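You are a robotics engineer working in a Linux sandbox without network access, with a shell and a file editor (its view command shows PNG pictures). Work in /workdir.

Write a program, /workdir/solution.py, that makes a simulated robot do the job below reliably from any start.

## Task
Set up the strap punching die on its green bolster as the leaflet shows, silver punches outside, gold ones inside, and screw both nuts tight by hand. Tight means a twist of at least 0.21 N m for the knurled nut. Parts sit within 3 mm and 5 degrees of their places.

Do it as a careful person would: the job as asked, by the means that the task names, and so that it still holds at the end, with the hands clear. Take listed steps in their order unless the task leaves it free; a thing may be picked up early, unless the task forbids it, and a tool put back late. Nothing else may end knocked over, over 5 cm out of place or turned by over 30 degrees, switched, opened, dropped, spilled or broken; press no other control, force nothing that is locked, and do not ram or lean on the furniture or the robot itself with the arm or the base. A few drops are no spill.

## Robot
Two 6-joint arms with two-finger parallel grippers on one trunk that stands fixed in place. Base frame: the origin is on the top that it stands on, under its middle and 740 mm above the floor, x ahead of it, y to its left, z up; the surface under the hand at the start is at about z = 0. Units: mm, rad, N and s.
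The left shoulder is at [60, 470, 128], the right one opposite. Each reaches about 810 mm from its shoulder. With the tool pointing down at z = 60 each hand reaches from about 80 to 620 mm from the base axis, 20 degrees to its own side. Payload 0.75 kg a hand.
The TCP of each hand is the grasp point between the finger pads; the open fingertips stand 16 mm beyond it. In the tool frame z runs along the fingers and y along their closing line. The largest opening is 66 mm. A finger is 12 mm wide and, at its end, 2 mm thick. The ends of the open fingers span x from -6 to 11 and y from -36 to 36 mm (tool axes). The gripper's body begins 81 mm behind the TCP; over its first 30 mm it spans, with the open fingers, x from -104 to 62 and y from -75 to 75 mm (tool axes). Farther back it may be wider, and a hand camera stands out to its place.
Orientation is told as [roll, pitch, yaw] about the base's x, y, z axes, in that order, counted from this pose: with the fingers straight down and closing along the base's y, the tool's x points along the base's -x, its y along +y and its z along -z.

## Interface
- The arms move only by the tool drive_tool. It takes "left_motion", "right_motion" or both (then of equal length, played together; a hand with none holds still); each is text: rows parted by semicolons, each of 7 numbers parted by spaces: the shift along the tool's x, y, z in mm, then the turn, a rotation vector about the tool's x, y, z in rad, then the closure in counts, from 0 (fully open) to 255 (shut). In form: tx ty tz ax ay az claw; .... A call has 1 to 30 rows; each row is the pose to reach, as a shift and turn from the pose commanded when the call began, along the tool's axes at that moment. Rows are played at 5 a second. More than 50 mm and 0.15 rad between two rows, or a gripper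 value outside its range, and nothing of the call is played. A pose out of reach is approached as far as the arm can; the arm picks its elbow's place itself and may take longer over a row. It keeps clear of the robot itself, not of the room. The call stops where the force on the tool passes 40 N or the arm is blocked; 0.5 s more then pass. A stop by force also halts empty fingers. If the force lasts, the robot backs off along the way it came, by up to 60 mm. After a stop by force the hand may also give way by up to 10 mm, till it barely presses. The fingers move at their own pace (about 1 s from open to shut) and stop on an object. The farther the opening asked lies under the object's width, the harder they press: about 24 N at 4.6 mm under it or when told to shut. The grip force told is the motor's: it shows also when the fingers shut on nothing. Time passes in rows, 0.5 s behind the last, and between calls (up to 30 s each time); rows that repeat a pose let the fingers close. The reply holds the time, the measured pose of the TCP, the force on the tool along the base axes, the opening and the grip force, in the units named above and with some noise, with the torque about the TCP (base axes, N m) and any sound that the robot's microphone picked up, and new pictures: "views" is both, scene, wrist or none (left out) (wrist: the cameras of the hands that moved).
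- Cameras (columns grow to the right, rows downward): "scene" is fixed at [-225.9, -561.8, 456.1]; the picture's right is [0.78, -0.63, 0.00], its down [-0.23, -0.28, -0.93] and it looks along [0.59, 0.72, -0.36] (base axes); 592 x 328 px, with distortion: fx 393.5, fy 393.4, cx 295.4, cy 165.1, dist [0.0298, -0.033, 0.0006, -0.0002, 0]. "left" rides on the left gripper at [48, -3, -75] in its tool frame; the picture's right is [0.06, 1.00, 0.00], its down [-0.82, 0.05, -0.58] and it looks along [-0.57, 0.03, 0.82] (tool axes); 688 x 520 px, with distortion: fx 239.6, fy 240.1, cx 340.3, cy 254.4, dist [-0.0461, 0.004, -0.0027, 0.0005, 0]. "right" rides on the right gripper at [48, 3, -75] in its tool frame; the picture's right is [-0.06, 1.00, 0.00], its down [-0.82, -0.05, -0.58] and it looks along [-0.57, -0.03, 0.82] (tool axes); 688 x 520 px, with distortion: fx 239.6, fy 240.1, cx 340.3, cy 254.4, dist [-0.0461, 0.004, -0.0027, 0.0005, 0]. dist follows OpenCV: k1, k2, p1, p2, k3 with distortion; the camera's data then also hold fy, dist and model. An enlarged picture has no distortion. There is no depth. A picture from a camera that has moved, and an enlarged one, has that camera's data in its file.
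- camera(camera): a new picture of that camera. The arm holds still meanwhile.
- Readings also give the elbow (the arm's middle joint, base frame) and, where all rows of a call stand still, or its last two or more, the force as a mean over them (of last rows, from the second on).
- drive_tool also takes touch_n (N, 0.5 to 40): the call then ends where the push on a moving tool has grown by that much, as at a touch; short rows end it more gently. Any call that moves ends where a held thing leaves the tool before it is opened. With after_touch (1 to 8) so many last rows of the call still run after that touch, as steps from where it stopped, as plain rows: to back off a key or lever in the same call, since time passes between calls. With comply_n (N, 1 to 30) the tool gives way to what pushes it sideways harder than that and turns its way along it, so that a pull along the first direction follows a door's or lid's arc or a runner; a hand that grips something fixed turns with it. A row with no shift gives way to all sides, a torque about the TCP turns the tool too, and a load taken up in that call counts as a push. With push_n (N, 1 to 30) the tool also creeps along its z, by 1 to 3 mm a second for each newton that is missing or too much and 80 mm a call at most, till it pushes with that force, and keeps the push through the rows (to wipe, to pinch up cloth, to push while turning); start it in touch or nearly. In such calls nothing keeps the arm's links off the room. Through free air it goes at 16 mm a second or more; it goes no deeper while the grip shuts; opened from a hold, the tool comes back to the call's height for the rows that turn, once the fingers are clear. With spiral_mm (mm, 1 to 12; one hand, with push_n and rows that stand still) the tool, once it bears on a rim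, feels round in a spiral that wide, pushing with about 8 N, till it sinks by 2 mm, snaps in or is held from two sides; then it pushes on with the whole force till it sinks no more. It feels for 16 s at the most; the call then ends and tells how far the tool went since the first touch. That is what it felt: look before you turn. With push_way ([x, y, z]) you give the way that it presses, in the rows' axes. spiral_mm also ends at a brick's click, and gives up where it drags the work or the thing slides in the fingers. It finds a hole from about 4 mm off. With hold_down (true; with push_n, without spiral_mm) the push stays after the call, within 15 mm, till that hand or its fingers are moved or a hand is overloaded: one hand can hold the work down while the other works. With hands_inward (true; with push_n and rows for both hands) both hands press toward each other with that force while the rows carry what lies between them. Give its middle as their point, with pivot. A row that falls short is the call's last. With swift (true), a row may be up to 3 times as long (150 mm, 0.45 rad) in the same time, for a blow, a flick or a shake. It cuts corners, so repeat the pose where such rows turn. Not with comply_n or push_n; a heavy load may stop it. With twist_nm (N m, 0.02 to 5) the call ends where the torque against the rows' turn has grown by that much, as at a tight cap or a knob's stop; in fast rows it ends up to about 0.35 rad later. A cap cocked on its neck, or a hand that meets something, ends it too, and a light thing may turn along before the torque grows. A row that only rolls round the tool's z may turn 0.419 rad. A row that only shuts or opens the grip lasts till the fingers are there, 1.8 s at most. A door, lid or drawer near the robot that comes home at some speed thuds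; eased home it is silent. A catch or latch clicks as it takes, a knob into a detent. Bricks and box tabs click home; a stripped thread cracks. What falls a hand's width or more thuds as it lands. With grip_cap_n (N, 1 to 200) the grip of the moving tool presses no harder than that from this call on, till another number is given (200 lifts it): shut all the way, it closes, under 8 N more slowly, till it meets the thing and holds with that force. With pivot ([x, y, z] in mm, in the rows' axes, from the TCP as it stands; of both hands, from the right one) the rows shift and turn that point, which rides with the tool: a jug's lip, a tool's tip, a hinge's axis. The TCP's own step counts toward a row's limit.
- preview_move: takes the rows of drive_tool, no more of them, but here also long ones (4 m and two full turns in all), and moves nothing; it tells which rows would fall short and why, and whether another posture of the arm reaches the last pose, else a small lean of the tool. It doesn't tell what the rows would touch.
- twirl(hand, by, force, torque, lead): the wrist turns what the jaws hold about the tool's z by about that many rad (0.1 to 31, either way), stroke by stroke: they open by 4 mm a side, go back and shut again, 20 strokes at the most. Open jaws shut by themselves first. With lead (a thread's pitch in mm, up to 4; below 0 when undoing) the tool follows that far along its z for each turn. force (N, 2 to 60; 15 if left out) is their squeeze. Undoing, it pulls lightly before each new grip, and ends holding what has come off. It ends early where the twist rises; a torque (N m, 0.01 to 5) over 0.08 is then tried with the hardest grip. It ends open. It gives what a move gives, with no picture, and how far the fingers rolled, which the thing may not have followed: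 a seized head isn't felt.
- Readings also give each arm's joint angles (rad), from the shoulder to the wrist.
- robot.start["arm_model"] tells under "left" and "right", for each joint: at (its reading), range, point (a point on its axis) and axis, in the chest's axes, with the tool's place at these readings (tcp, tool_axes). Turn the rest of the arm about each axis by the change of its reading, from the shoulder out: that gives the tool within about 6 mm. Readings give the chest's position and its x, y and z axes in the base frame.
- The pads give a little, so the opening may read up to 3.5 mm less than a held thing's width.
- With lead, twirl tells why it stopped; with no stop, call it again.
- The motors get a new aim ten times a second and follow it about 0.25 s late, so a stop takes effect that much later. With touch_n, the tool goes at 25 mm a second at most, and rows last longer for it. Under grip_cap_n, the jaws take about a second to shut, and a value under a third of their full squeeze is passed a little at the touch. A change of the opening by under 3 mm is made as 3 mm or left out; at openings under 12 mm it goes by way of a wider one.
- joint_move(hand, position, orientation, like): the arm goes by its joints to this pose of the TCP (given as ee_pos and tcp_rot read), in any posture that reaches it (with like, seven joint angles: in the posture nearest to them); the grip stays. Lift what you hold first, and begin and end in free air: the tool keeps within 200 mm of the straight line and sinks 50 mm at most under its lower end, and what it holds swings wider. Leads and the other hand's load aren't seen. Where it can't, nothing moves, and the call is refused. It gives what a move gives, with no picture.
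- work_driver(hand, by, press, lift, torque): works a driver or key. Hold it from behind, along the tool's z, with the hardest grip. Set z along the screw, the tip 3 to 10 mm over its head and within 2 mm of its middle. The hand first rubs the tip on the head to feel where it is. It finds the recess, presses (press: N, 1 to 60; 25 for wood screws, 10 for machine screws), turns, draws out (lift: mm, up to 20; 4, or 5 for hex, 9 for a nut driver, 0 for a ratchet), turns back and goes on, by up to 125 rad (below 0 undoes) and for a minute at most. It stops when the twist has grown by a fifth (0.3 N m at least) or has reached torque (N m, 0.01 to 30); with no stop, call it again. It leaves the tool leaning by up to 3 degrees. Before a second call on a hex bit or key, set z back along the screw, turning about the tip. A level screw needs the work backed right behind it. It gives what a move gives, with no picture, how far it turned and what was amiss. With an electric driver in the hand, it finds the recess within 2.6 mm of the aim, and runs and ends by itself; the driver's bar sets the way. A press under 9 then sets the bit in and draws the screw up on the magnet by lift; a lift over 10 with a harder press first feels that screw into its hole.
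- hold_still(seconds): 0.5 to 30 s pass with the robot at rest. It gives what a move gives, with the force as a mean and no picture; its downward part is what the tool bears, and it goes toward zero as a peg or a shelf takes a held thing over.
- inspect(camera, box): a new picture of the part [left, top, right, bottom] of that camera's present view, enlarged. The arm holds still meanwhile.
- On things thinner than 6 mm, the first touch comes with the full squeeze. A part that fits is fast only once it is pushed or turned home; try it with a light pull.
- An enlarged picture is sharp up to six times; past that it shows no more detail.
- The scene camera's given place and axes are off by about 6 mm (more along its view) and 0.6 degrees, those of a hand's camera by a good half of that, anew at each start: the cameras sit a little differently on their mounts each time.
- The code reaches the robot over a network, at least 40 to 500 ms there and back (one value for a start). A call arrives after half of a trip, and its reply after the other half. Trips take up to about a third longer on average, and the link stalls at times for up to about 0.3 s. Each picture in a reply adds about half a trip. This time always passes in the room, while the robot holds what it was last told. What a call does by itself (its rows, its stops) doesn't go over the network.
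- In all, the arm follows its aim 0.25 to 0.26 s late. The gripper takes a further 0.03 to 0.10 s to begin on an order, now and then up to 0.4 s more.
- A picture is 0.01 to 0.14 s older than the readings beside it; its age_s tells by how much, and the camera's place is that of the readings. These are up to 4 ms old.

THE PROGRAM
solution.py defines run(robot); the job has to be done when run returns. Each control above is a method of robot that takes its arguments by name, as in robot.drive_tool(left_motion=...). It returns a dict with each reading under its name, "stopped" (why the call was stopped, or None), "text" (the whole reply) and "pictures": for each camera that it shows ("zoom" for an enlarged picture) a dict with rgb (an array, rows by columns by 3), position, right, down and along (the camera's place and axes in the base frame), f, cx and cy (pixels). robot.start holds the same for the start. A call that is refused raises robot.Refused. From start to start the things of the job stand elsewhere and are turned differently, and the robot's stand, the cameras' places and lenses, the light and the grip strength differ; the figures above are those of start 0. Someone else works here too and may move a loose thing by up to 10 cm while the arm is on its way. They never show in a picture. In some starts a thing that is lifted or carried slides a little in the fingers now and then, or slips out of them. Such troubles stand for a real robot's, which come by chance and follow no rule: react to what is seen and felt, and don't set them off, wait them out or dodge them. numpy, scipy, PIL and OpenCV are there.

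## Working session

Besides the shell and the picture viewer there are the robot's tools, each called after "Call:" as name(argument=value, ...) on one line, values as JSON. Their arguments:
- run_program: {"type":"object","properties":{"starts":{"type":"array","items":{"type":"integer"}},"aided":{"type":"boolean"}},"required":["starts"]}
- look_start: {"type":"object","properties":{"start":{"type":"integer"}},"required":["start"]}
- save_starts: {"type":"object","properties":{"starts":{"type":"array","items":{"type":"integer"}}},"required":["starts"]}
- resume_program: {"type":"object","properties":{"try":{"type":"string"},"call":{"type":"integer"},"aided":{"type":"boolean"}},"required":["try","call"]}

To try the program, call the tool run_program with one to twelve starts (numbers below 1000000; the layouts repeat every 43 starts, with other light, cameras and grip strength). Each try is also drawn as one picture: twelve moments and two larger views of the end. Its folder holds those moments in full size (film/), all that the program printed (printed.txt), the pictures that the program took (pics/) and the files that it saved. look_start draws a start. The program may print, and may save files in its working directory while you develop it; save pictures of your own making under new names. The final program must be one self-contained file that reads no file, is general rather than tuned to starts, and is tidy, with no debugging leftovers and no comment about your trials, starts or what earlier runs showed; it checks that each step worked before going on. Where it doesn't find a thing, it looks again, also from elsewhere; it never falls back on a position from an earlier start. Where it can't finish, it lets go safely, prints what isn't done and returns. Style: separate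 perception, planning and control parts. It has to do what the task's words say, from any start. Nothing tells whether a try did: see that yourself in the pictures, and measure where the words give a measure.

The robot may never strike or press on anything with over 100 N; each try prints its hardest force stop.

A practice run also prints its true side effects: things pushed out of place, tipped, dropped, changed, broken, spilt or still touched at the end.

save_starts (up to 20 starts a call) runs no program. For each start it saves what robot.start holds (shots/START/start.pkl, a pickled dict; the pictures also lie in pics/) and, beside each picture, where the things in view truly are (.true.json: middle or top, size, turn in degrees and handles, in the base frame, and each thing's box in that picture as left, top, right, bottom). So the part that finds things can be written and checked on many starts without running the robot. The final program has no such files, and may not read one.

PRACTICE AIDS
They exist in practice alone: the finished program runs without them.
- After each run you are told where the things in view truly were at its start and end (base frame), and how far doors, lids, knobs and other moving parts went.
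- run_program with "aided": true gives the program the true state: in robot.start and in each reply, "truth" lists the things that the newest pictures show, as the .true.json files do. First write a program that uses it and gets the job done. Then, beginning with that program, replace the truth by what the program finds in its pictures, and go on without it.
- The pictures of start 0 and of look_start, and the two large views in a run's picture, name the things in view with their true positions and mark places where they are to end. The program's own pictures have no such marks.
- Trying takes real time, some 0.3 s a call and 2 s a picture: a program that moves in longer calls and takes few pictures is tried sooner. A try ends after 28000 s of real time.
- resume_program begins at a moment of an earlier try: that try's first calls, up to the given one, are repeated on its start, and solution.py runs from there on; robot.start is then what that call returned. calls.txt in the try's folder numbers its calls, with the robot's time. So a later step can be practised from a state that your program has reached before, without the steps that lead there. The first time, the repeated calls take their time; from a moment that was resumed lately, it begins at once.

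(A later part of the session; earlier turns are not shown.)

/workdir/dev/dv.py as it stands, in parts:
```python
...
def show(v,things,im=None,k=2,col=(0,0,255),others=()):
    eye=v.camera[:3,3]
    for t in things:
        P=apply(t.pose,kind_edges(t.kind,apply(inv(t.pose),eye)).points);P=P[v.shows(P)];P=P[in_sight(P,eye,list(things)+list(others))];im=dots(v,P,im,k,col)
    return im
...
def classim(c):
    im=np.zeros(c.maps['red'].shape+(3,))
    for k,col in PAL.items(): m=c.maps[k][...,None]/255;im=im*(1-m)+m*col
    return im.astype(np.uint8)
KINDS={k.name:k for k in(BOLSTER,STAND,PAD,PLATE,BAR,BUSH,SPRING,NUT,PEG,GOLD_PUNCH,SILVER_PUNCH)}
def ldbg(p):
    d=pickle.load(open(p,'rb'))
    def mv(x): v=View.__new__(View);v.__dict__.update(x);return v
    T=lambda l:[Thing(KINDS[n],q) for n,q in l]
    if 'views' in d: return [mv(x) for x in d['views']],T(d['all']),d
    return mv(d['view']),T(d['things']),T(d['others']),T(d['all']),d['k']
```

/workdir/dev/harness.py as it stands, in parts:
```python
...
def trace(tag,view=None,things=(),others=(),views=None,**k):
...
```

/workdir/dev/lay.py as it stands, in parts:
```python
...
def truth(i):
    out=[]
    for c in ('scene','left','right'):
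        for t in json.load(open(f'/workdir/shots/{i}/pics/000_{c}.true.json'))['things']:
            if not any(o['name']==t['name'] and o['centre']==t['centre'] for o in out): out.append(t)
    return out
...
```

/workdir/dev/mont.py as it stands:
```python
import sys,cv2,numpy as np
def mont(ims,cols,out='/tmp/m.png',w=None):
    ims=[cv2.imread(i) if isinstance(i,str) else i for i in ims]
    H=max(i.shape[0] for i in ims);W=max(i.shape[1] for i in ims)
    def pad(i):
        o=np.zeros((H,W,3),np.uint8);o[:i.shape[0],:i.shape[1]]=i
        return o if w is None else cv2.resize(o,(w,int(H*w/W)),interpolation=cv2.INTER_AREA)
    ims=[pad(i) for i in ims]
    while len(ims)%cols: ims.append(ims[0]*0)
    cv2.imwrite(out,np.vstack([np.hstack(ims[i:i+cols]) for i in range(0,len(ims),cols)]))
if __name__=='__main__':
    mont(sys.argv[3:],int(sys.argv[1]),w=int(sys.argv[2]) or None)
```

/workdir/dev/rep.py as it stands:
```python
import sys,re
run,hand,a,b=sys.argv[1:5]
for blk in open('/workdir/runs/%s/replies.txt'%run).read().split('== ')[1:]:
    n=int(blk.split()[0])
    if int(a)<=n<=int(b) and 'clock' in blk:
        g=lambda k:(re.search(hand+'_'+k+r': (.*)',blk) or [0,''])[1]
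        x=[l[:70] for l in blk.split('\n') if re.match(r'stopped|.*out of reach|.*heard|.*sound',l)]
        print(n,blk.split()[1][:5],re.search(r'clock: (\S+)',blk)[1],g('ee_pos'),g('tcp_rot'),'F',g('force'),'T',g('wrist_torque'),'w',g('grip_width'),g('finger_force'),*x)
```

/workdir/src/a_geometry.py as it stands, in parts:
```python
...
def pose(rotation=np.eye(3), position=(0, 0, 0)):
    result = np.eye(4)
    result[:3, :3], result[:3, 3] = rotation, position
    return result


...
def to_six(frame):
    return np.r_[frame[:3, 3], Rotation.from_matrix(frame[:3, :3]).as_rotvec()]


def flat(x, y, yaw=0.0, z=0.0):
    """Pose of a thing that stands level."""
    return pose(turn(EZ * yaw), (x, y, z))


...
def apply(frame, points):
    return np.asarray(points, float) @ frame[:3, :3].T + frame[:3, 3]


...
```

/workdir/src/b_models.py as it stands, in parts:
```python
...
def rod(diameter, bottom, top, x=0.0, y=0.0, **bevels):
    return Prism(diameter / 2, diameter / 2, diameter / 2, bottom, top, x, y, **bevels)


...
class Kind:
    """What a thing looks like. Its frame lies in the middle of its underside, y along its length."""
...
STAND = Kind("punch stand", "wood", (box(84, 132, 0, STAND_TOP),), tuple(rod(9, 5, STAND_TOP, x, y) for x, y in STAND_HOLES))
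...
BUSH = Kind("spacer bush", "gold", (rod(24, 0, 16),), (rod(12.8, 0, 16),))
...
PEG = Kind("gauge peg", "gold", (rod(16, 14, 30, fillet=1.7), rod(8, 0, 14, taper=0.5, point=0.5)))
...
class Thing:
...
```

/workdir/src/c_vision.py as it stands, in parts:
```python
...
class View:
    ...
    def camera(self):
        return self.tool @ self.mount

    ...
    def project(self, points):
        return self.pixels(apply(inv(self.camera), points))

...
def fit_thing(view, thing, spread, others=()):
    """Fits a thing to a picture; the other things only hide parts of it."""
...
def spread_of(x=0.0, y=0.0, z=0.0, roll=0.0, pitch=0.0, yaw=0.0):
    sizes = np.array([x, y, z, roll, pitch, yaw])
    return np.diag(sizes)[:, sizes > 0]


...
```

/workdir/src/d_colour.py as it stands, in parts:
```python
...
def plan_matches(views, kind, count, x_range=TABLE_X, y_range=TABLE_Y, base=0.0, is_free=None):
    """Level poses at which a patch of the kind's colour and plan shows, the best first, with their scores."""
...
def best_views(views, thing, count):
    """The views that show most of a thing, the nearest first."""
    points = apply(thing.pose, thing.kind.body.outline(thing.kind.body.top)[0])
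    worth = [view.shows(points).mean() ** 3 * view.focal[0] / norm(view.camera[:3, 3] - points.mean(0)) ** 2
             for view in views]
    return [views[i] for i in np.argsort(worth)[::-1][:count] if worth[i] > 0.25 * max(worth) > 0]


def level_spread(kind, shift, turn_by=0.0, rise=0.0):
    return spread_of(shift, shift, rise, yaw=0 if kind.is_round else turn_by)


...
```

```bash
cd /workdir && grep "found\|slot" runs/016_start2/trace.txt | cut -c1-200 | head -8; grep -v "found\|slot" runs/016_start6/trace.txt | cut -c1-130 | head -22; sed -n 30,50p dev/dv.py; python3 dev/rep.py 016_start6 right 55 100 | cut -c1-140 | head -30
```

```text
1 c57 t129 found kind=punch stand scores=[(0.45, 298, -178), (0.31, 554, -615), (0.27, 275, -432)]
2 c57 t129 found kind=guide plate scores=[(0.97, 431, 262), (0.19, 447, 141), (0.18, 414, 383)]
3 c57 t129 found kind=cutting pad scores=[(1.0, 118, 120), (0.59, 496, -507), (0.47, 519, 12)]
4 c57 t129 found kind=striker bar scores=[(0.81, 437, -122), (0.27, 606, -540), (0.2, 277, -515)]
5 c57 t129 found kind=die spring scores=[(0.95, 433, 34), (0.91, 240, 84), (0.44, 242, -363), (0.34, 332, -481)]
6 c57 t129 found kind=spacer bush scores=[(0.98, 399, 414), (0.9, 207, 40), (0.21, 319, -238), (0.16, 330, -187)]
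7 c57 t129 found kind=knurled nut scores=[(0.95, 293, -304), (0.83, 47, -94), (0.25, 31, -356), (0.2, 53, 360)]
14 c56 t114 survey 
15 c60 t155 pick support=0.56 moved=[ 0.52 -2.08  0.54]
16 c63 t160 pick support=0.61 moved=[-0.23  0.26  0.88]
17 c64 t162 down miss=[1.37 0.37 0.17]
18 c65 t162 pick support=0.81 moved=[0.38 0.21 0.2 ]
19 c66 t164 grip opening=12.90 miss=[ 0.67  0.57 -0.83]
20 c69 t166 hand support=0.92 sought=62 hold=None change=[-0.51  0.08  1.11  0.02  0.88  0.  ]
21 c75 t174 pick support=0.94 moved=[-1.96 -3.61 -1.65]
22 c78 t179 pick support=0.83 moved=[ 0.09  0.18 -1.79]
23 c79 t181 down miss=[0.32 0.08 0.07]
24 c80 t181 pick support=0.83 moved=[ 0.2   0.13 -1.58]
25 c81 t183 grip opening=14.40 miss=[ 0.32  0.07 -0.63]
26 c84 t185 hand support=0.96 sought=28 hold=None change=[ 0.67  0.14 -0.79  0.07  0.47  0.  ]
27 c90 t193 pick support=0.24 moved=[-7.89 10.47 -0.54]
28 c93 t196 pick support=0.47 moved=[4.45 6.92 0.39]
29 c98 t207 pick support=0.97 moved=[ 0.52  0.4  -0.92]
30 c101 t213 pick support=0.98 moved=[ 0.16  0.28 -0.36]
31 c102 t214 down miss=[-0.93  0.11  1.33]
32 c103 t214 pick support=0.95 moved=[-0.1  -0.29  0.39]
33 c104 t216 grip opening=22.20 miss=[-0.74  0.91  0.73]
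34 c107 t218 hand support=0.96 sought=68 hold=None change=[ 0.08  0.43 -0.23  0.15  0.19  0.  ]
35 c113 t228 pick support=0.92 moved=[0.1  0.1  0.43]
    vs,K,tr=logviews(d+'/log.pkl');c=pickle.load(open(d+'/cal.pkl','rb'));C=Calibration(K);C.values=c['values'];[setattr(v,'tint',c['tints'][v.hand]) for v in vs];return [C.correct(v) for v in vs],C,c['tints'],tr
PAL=dict(table=(120,120,120),white=(255,255,255),black=(90,0,90),green=(0,200,0),blue=(255,0,0),red=(0,0,255),wood=(0,80,150),gold=(0,255,255))
def classim(c):
    im=np.zeros(c.maps['red'].shape+(3,))
    for k,col in PAL.items(): m=c.maps[k][...,None]/255;im=im*(1-m)+m*col
    return im.astype(np.uint8)
KINDS={k.name:k for k in(BOLSTER,STAND,PAD,PLATE,BAR,BUSH,SPRING,NUT,PEG,GOLD_PUNCH,SILVER_PUNCH)}
def ldbg(p):
    d=pickle.load(open(p,'rb'))
    def mv(x): v=View.__new__(View);v.__dict__.update(x);return v
    T=lambda l:[Thing(KINDS[n],q) for n,q in l]
    if 'views' in d: return [mv(x) for x in d['views']],T(d['all']),d
    return mv(d['view']),T(d['things']),T(d['others']),T(d['all']),d['k']
55 drive 114.1 [255.1, -440.8, 262.4] [0.009, 0.009, 0.066] F [1.9, 0.3, 1.8] T [0.11, -0.05, 0.04] w 65.9 0.1
57 drive 149.1 [254.4, -441.2, 262.3] [0.009, 0.009, 0.066] F [1.4, -0.6, 0.3] T [0.03, -0.05, 0.02] w 65.9 0.1
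58 drive 151.3 [254.4, -441.2, 262.3] [0.009, 0.009, 0.066] F [0.5, -1.4, 0.2] T [0.05, -0.01, 0.02] w 65.9 0.2
59 drive 154.6 [383.3, -378.7, 134.2] [0.009, 0.012, 0.232] F [1.3, 0.1, 5.6] T [-0.07, 0.31, -0.01] w 65.9 0.1
61 drive 156.4 [384.2, -380.2, 94.7] [0.007, 0.014, 0.232] F [1.3, 1.2, 5.5] T [-0.05, 0.29, -0.03] w 33.9 0.1
62 drive 160.1 [383.6, -381.6, 94.1] [0.007, 0.017, 0.225] F [0.8, -0.8, -1.6] T [0.0, -0.04, -0.03] w 33.9 0.1
64 drive 161.8 [385.5, -380.0, 65.5] [0.007, 0.01, 0.225] F [1.9, 0.3, 5.2] T [-0.06, 0.31, 0.03] w 33.9 0.0
66 drive 163.8 [384.8, -379.8, 64.5] [0.008, 0.01, 0.224] F [2.4, -0.3, 6.5] T [-0.13, 0.3, 0.03] w 12.9 26.7
67 drive 166.1 [384.0, -380.1, 114.1] [0.009, 0.014, 0.23] F [0.4, 0.7, -7.8] T [0.0, -0.32, 0.04] w 12.9 26.5
70 drive 167.7 [383.4, -380.2, 134.8] [0.009, 0.012, 0.232] F [0.8, 1.4, -6.9] T [-0.01, -0.28, 0.06] w 12.9 27.2
71 drive 169.8 [383.8, -380.2, 136.9] [0.009, 0.007, 0.232] F [4.5, 0.0, -3.8] T [-0.15, 0.13, 0.05] w 65.9 0.1
72 drive 171.3 [383.2, -380.3, 187.6] [0.009, 0.002, 0.241] F [0.8, -0.7, -6.2] T [0.03, -0.29, 0.0] w 65.9 0.0
74 drive 173.7 [355.5, -344.2, 134.0] [0.0, 0.009, -0.033] F [0.2, 0.7, 4.0] T [0.0, 0.3, -0.04] w 65.9 0.0
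76 drive 175.5 [354.1, -348.8, 95.0] [0.003, 0.005, -0.031] F [0.9, 1.7, 5.3] T [-0.23, 0.23, 0.06] w 35.9 0.1
77 drive 179.2 [354.1, -348.9, 94.0] [0.003, 0.012, -0.035] F [-1.4, 0.2, -1.4] T [0.06, -0.05, -0.06] w 35.9 0.1
79 drive 180.9 [354.2, -349.1, 62.7] [0.0, 0.014, -0.035] F [1.6, 0.7, 4.7] T [-0.16, 0.29, 0.06] w 35.9 0.1
81 drive 182.9 [354.2, -349.1, 62.0] [0.002, 0.014, -0.035] F [5.4, 2.3, 6.8] T [-0.21, 0.28, 0.02] w 14.4 27.5
82 drive 184.8 [354.0, -348.6, 98.6] [0.003, 0.009, -0.036] F [1.0, 0.1, -6.9] T [0.21, -0.24, -0.04] w 14.4 26.4
85 drive 186.4 [353.7, -348.8, 117.7] [0.003, 0.009, -0.035] F [1.0, 0.1, -6.8] T [0.16, -0.28, -0.03] w 14.4 27.5
86 drive 188.2 [354.1, -348.9, 119.1] [0.005, 0.005, -0.035] F [3.0, 0.8, -4.8] T [0.09, 0.25, -0.01] w 65.9 0.1 heard: thud
87 drive 189.7 [354.0, -348.9, 169.4] [0.007, 0.004, -0.035] F [1.0, 0.7, -6.5] T [0.22, -0.21, -0.02] w 65.9 0.1
89 drive 192.6 [325.1, -310.4, 135.6] [0.012, 0.009, 0.491] F [1.9, 0.1, 4.7] T [-0.19, 0.17, 0.03] w 65.9 0.1
91 joint 193.8 [324.7, -310.3, 135.2] [0.012, 0.011, 0.491] F [-1.2, -2.2, -4.3] T [0.24, -0.19, -0.01] w 65.9 0.1
92 drive 195.7 [365.1, -279.3, 134.7] [0.009, 0.005, 0.755] F [-4.7, -3.5, 1.3] T [-0.27, 0.19, 0.0] w 65.9 0.1
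94 joint 196.9 [365.3, -279.2, 134.7] [0.009, 0.005, 0.755] F [3.9, 1.3, -0.3] T [-0.1, 0.27, -0.01] w 65.9 0.0
95 drive 201.1 [255.1, -439.9, 261.4] [0.014, 0.004, 0.057] F [7.4, 0.9, 5.3] T [0.03, -0.15, 0.02] w 65.9 0.1
96 drive 205.8 [254.2, -439.8, 261.1] [0.012, 0.005, 0.056] F [6.3, 0.4, 3.2] T [0.11, -0.06, 0.04] w 65.9 0.2
97 drive 207.0 [254.1, -439.8, 261.0] [0.012, 0.005, 0.056] F [5.4, 0.6, 4.5] T [0.13, -0.03, 0.0] w 65.9 0.0
99 drive 208.9 [253.9, -439.8, 260.9] [0.012, 0.005, 0.056] F [5.2, 0.3, 2.5] T [0.11, -0.03, 0.01] w 65.9 0.0
100 drive 212.6 [253.5, -439.8, 260.6] [0.012, 0.007, 0.056] F [4.3, 0.9, 1.1] T [0.07, -0.03, 0.03] w 65.9 0.0
```

```bash
cd /workdir && ls runs/016_start*/*survey* && cat > dev/t6.py <<'E'
exec(open('/workdir/dev/dv.py').read())
vs,al,d=ldbg(sorted(glob.glob('runs/016_start2/*survey*'))[0])
st=Thing(STAND,flat(298,-178,np.radians(-98)))
print([(round(s,2),f[:2,3]) for s,f in plan_matches(vs,STAND,3)])
B=best_views(vs,st,3);ims=[]
for v in B:
    f=fit_thing(v,st,level_spread(STAND,2.5,.035),al[:1]);print(f.support,f.sought,to_six(inv(st.pose)@f.pose))
    u=v.project(apply(st.pose,(0,0,44))).astype(int);x,y=np.clip(u-110,0,(688-220,520-220))
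    ims+=[show(v,[Thing(STAND,f.pose)],k=2,col=(255,0,255))[2*y:2*y+440,2*x:2*x+440],cv2.resize(classim(v.colours)[y:y+220,x:x+220],None,fx=2,fy=2)]
    print(v.rgb[u[1],u[0]],v.tint)
mont(ims[::2]+ims[1::2],3,w=1320)
E
python3 dev/t6.py
```

```text
runs/016_start2/dbg_008_survey.pkl
runs/016_start2/dbg_027_survey.pkl
runs/016_start6/dbg_014_survey.pkl
runs/016_start6/dbg_046_survey.pkl
runs/016_start8/dbg_014_survey.pkl
runs/016_start8/dbg_052_survey.pkl
runs/016_start9/dbg_014_survey.pkl
runs/016_start9/dbg_057_survey.pkl
[(0.86, array([ 301., -179.])), (0.59, array([ 268., -434.])), (0.41, array([ 358., -578.]))]
0.2140077821011673 257 [-0.61 -0.18  0.    0.    0.   -0.  ]
[209 159 106] [1.07 1.02 0.91]
0.19767441860465115 258 [ 1.35 -1.64  0.    0.    0.   -0.  ]
[126  95  64] [1.05 1.03 0.92]
0.26744186046511625 258 [-1.58 -0.12  0.    0.    0.    0.04]
[184 140  94] [1.07 1.02 0.91]
```

View /tmp/m.png

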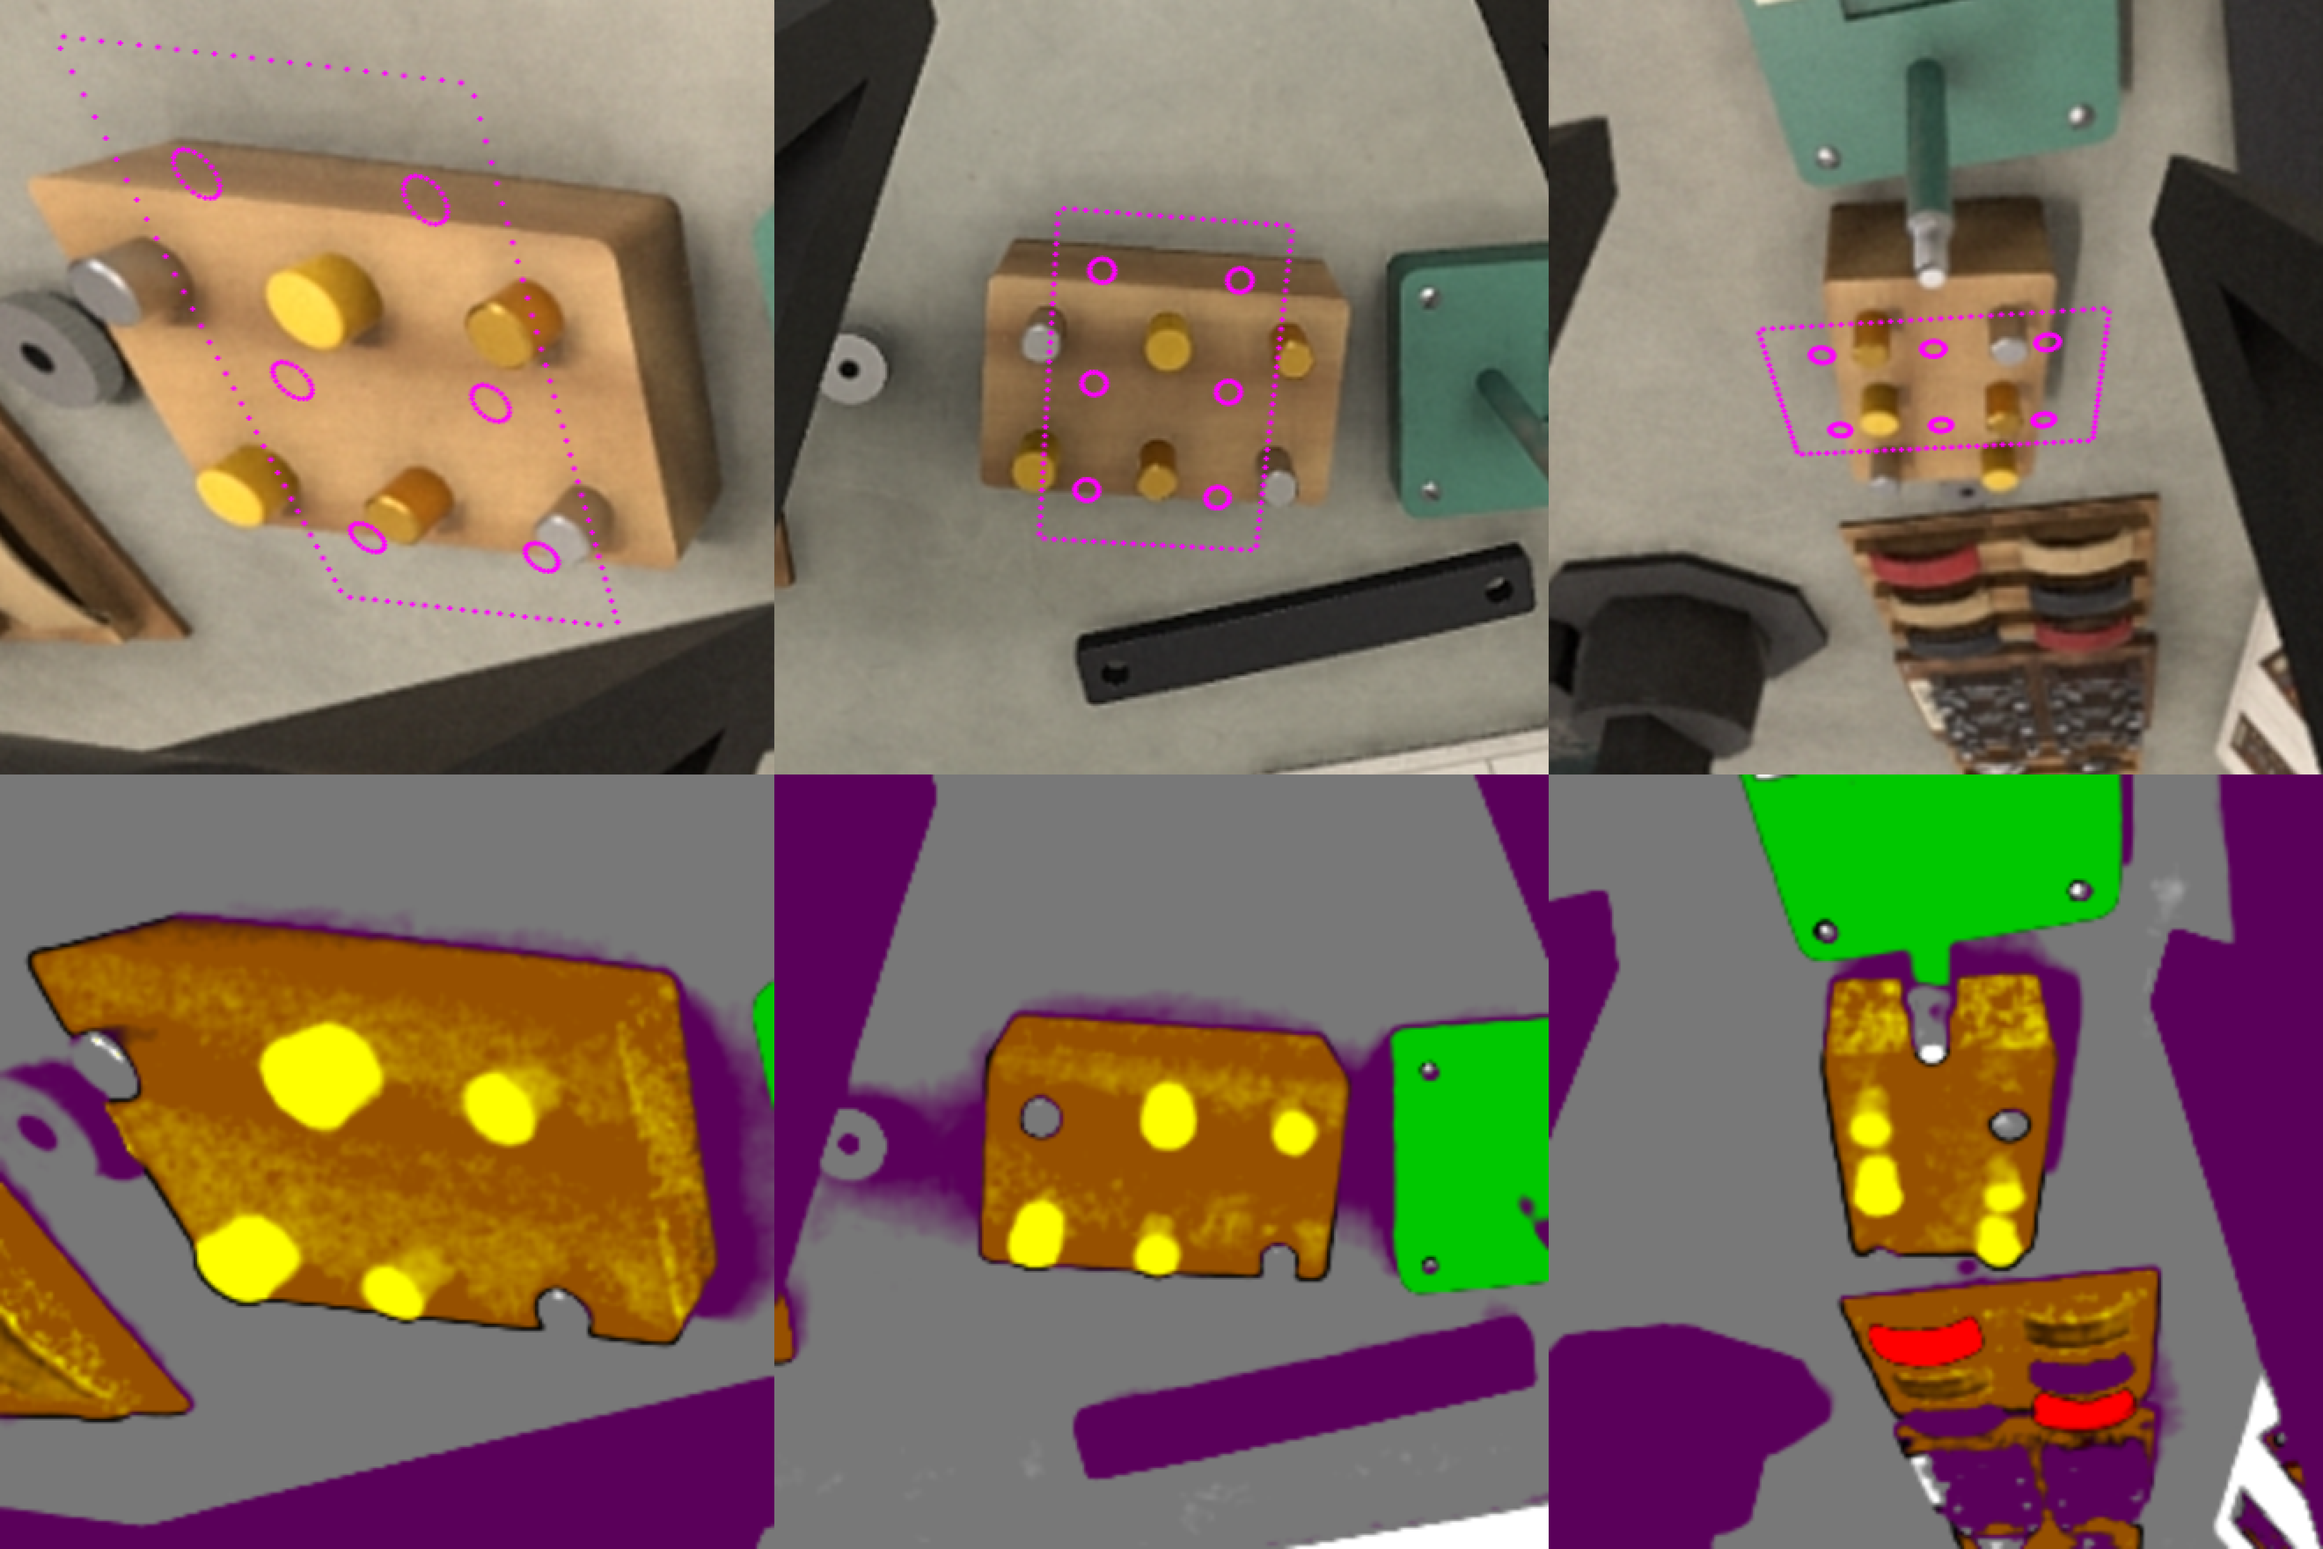

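```bash
cd /workdir && cat > dev/t7.py <<'E'
exec(open('/workdir/dev/dv.py').read())
import json
for s in (9,):
    T=pickle.load(open('runs/016_start%d/truth.pkl'%s,'rb'));seen=[]
    for k,l in T.items():
        for t in l or []:
            c=np.array(t.get('centre',t.get('top',[0,0,0])))
            if not any(n==t['name'] and norm(c-p)<3 for n,p in seen): seen.append((t['name'],c))
    print([(n,c.round().tolist()) for n,c in seen if any(w in n for w in('punch','peg','bush','spring','nut'))])
    print(l[0])
E
python3 dev/t7.py | cut -c1-1500
```

```text
[]Traceback (most recent call last):
  File "/workdir/dev/t7.py", line 10, in <module>
    print(l[0])
          ~^^^
IndexError: list index out of range
```

```bash
cd /workdir && cat > dev/t7.py <<'E'
exec(open('/workdir/dev/dv.py').read())
def crops(run,p,n=3,r=45):
    vs,al,d=ldbg(sorted(glob.glob('runs/%s/*survey*'%run))[-1]);out=[]
    for v in best_views(vs,Thing(BUSH,flat(p[0],p[1],0,p[2]-8)),n):
        u=v.project(np.array(p,float)).astype(int);x,y=np.clip(u-r,0,(688-2*r,520-2*r))
        out.append(cv2.resize(v.rgb[y:y+2*r,x:x+2*r,::-1],(260,260),interpolation=cv2.INTER_CUBIC))
    return out+[out[0]*0]*(n-len(out))
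ims=crops('016_start6',(371,-396,8))+crops('016_start6',(210,-17,11))+crops('016_start8',(307,-256,29))+crops('016_start8',(226,-190,6))+crops('016_start9',(282,-386,44),3,70)+crops('016_start9',(230,-300,6),3,110)
mont(ims,6,w=260)
E
python3 dev/t7.py; cat dev/mont.py
```

```text
import sys,cv2,numpy as np
def mont(ims,cols,out='/tmp/m.png',w=None):
    ims=[cv2.imread(i) if isinstance(i,str) else i for i in ims]
    H=max(i.shape[0] for i in ims);W=max(i.shape[1] for i in ims)
    def pad(i):
        o=np.zeros((H,W,3),np.uint8);o[:i.shape[0],:i.shape[1]]=i
        return o if w is None else cv2.resize(o,(w,int(H*w/W)),interpolation=cv2.INTER_AREA)
    ims=[pad(i) for i in ims]
    while len(ims)%cols: ims.append(ims[0]*0)
    cv2.imwrite(out,np.vstack([np.hstack(ims[i:i+cols]) for i in range(0,len(ims),cols)]))
if __name__=='__main__':
    mont(sys.argv[3:],int(sys.argv[1]),w=int(sys.argv[2]) or None)
```

View /tmp/m.png

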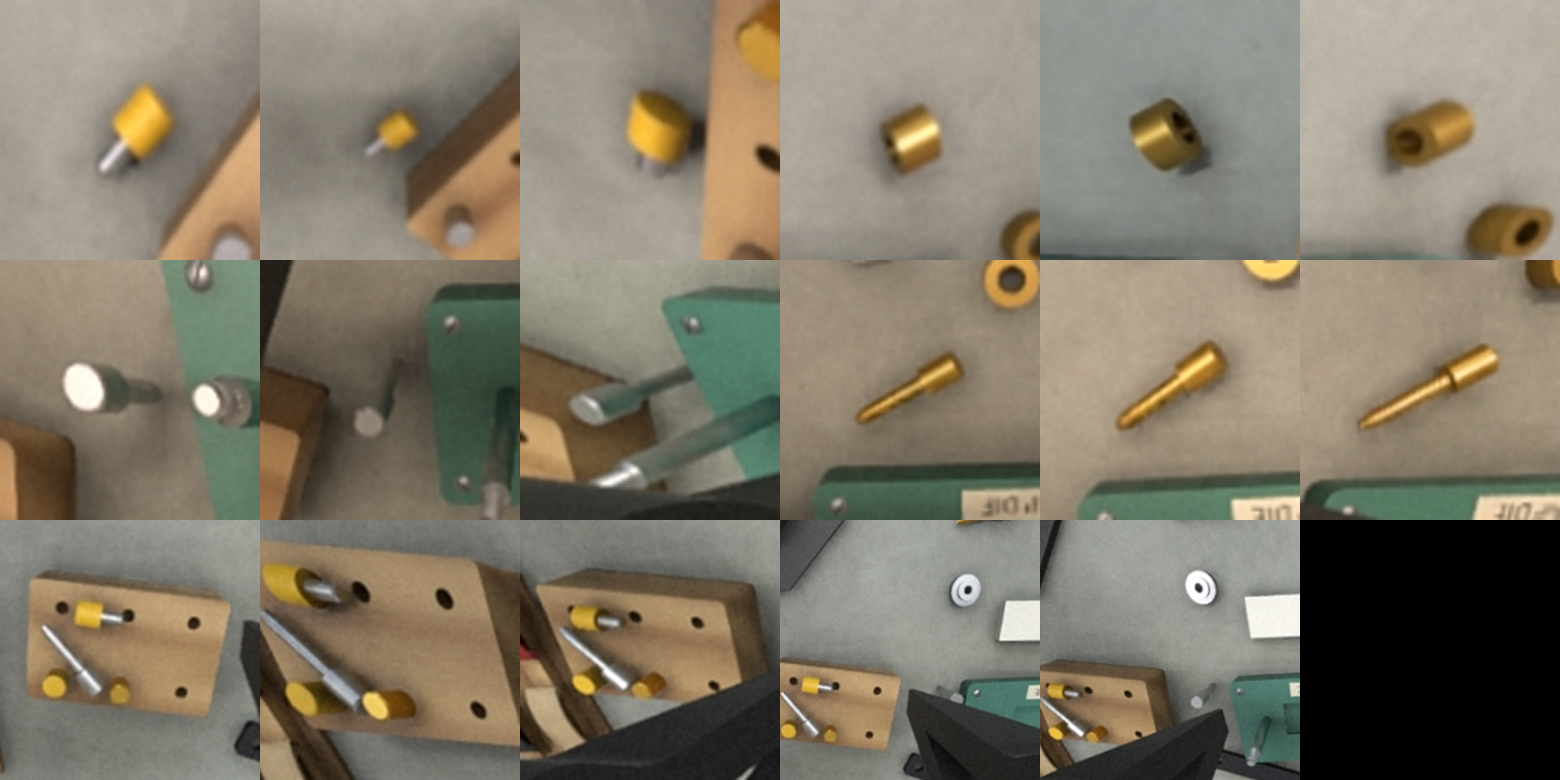

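```bash
cd /workdir && cat > dev/t8.py <<'E'
exec(open('/workdir/dev/dv.py').read())
import re
def bore(d): return Kind("hole","black",(),(rod(d,-10,0),))
for run in sys.argv[1:]:
    L=open('runs/%s/trace.txt'%run).read().split('\n');kind=None;out=[]
    for i,l in enumerate(L):
        m=re.search(r'plan kind=(.*) y=(\S+)',l)
        if m: kind=KINDS[m[1]];y=float(m[2])
        if ' depth at=' in l and kind.has_shank and ' line ' in L[i-3]:
            n=int(l.split()[0])
            v,ts,_,al,k=ldbg(glob.glob('runs/%s/dbg_%03d_hand.pkl'%(run,n-2))[0])
            v2,ts2,_,_,k2=ldbg(glob.glob('runs/%s/dbg_%03d_seat.pkl'%(run,n-1))[0])
            fr=ts2[0].pose@flat(42,y,0,22) if kind is PEG else ts2[1].pose@flat(0,y,0,12)
            f=fit_thing(v,Thing(bore(8.6 if kind is PEG else 8.8),fr),spread_of(.8,.8),ts)
            tip=(inv(fr)@ts[0].pose)[:3,3];b=(inv(fr)@f.pose)[:3,3]
            eye=apply(inv(fr),v.camera[:3,3]);on=tip+(tip-eye)*(-tip[2])/(tip-eye)[2]
            # same from hover picture
            vh,th,_,_,_=ldbg(glob.glob('runs/%s/dbg_%03d_hand.pkl'%(run,n-5))[0]);_,t3,_,_,_=ldbg(glob.glob('runs/%s/dbg_%03d_seat.pkl'%(run,n-4))[0])
            fh=t3[0].pose@flat(42,y,0,22) if kind is PEG else t3[1].pose@flat(0,y,0,12)
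            g=fit_thing(vh,Thing(bore(8.6 if kind is PEG else 8.8),fh),spread_of(.8,.8),th)
            print(run[-6:],kind.name[:7],int(y),'tip',tip.round(1),'hole',b[:2].round(1),'%d/%d'%(f.found,f.sought),'| hover hole',(inv(fh)@g.pose)[:2,3].round(1),'%d/%d'%(g.found,g.sought),'BLOCK' if tip[2]>-1.5 else '')
E
python3 dev/t8.py 015_start5 015_start3 015_start1 015_start4
```

```text
start5 gauge p -40 tip [-0.4 -0.1 -3. ] hole [-0.  0.] 0/0 | hover hole [0.3 0.2] 17/18 
start5 gauge p 40 tip [-0.1 -0.4 -1.7] hole [ 0.1 -0. ] 8/14 | hover hole [0.2 0.1] 24/24 
start5 gold pu -16 tip [-0.6 -0.2 -1.1] hole [-0.   0.3] 12/15 | hover hole [0.  0.3] 15/19 BLOCK
start5 gold pu 16 tip [-0.6 -0.7 -1.5] hole [-0.1  0.2] 11/15 | hover hole [-0.2  0.3] 19/20 
start5 silver  -48 tip [0.8 0.8 1.8] hole [-0.3  0.1] 13/17 | hover hole [-0.2  0.1] 19/21 BLOCK
start5 silver  -48 tip [0.7 1.7 0.6] hole [-0.2  0.1] 13/17 | hover hole [-0.2  0.1] 16/20 BLOCK
start5 silver  -48 tip [0.6 1.2 2.7] hole [-0.2  0.4] 11/17 | hover hole [-0.2  0.2] 19/20 BLOCK
start5 silver  -48 tip [0.2 1.1 0.3] hole [-0.1  0.1] 12/16 | hover hole [-0.2  0.1] 16/19 BLOCK
start5 silver  -48 tip [ 0.1 -0.2 -4.3] hole [-0.2  0.1] 12/15 | hover hole [-0.2  0.1] 14/18 
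start5 silver  48 tip [-0.1 -0.3 -3.9] hole [-0.2  0.1] 11/16 | hover hole [-0.1  0.2] 20/20 
start3 gauge p -40 tip [-0.  -0.4 -3.1] hole [0. 0.] 0/0 | hover hole [-0.4 -0.1] 12/12 
start3 gauge p 40 tip [ 0.7  0.8 -0.8] hole [0. 0.] 0/0 | hover hole [-0.5 -0.1] 13/15 BLOCK
start3 gauge p 40 tip [ 0.  -0.3 -1.8] hole [0.2 0. ] 6/8 | hover hole [-0.4 -0. ] 10/12 
start3 gold pu 16 tip [-0.6 -0.2 -0.9] hole [-0.1  0.1] 13/15 | hover hole [-0.1  0.1] 20/24 BLOCK
start3 gold pu -16 tip [ 0.1 -0.8 -5.1] hole [-0.3 -0.1] 11/14 | hover hole [-0.3  0.1] 18/18 
start3 gold pu -16 tip [ 0.1  0.2 -2.1] hole [-0.2  0.1] 11/15 | hover hole [-0.2  0.2] 22/22 
start3 silver  -48 tip [-0.4 -0.3 -0.8] hole [-0.3  0.3] 11/14 | hover hole [-0.5  0.1] 21/22 BLOCK
start3 silver  48 tip [0.2 0.9 2.5] hole [-0.3  0.2] 14/16 | hover hole [-0.3 -0.1] 19/19 BLOCK
start3 silver  48 tip [ 0.2  0.4 -3.7] hole [-0.2  0.1] 14/15 | hover hole [-0.3 -0.1] 15/17 
start1 gauge p -40 tip [ 0.   0.1 -3.2] hole [0. 0.] 0/0 | hover hole [0.2 0.3] 16/19 
start1 gauge p 40 tip [-0.  -0.4 -6.9] hole [-0.  0.] 0/0 | hover hole [-0.4 -0.1] 12/13 
start1 gold pu -16 tip [-0.3 -0.9 -4.4] hole [-0.1  0.1] 12/15 | hover hole [-0.1  0.2] 21/24 
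start1 gold pu 16 tip [-0.4 -0.  -0.7] hole [-0.1  0.2] 12/15 | hover hole [-0.2  0.3] 24/24 BLOCK
start1 silver  -48 tip [-0.5  0.5  1.8] hole [-0.1 -0. ] 13/15 | hover hole [-0.1  0.3] 21/21 BLOCK
start1 silver  -48 tip [0.3 1.3 1.7] hole [-0.3  0.1] 15/17 | hover hole [-0.2  0.3] 15/19 BLOCK
start1 silver  -48 tip [-0.3  1.1  1.5] hole [-0.2  0.1] 14/16 | hover hole [-0.3  0.2] 21/21 BLOCK
start1 silver  -48 tip [ 0.   0.2 -2.7] hole [-0.2  0.2] 14/15 | hover hole [-0.1  0.2] 20/20 
start1 silver  48 tip [-0.2 -0.2 -2.4] hole [-0.1  0.1] 14/16 | hover hole [-0.1  0.3] 21/23 
start4 gauge p -40 tip [-0.3 -0.2 -4.3] hole [0. 0.] 0/0 | hover hole [0.2 0.1] 16/16 
start4 gauge p 40 tip [-0.5 -0.3 -4.7] hole [ 0. -0.] 0/0 | hover hole [0. 0.] 0/0 
start4 gold pu -16 tip [-0.1 -0.9 -4.7] hole [ 0.3 -0. ] 13/15 | hover hole [0.  0.1] 19/22 
start4 gold pu 16 tip [-0.9  0.  -3.7] hole [-0.1  0.2] 13/15 | hover hole [-0.2  0.4] 17/21 
start4 silver  -48 tip [ 0.1 -0.5 -2.9] hole [-0.1 -0. ] 13/15 | hover hole [0.  0.1] 14/17 
start4 silver  48 tip [-1.  -0.6 -4.8] hole [-0.2  0.3] 2/13 | hover hole [-0.2  0.2] 14/21 
```

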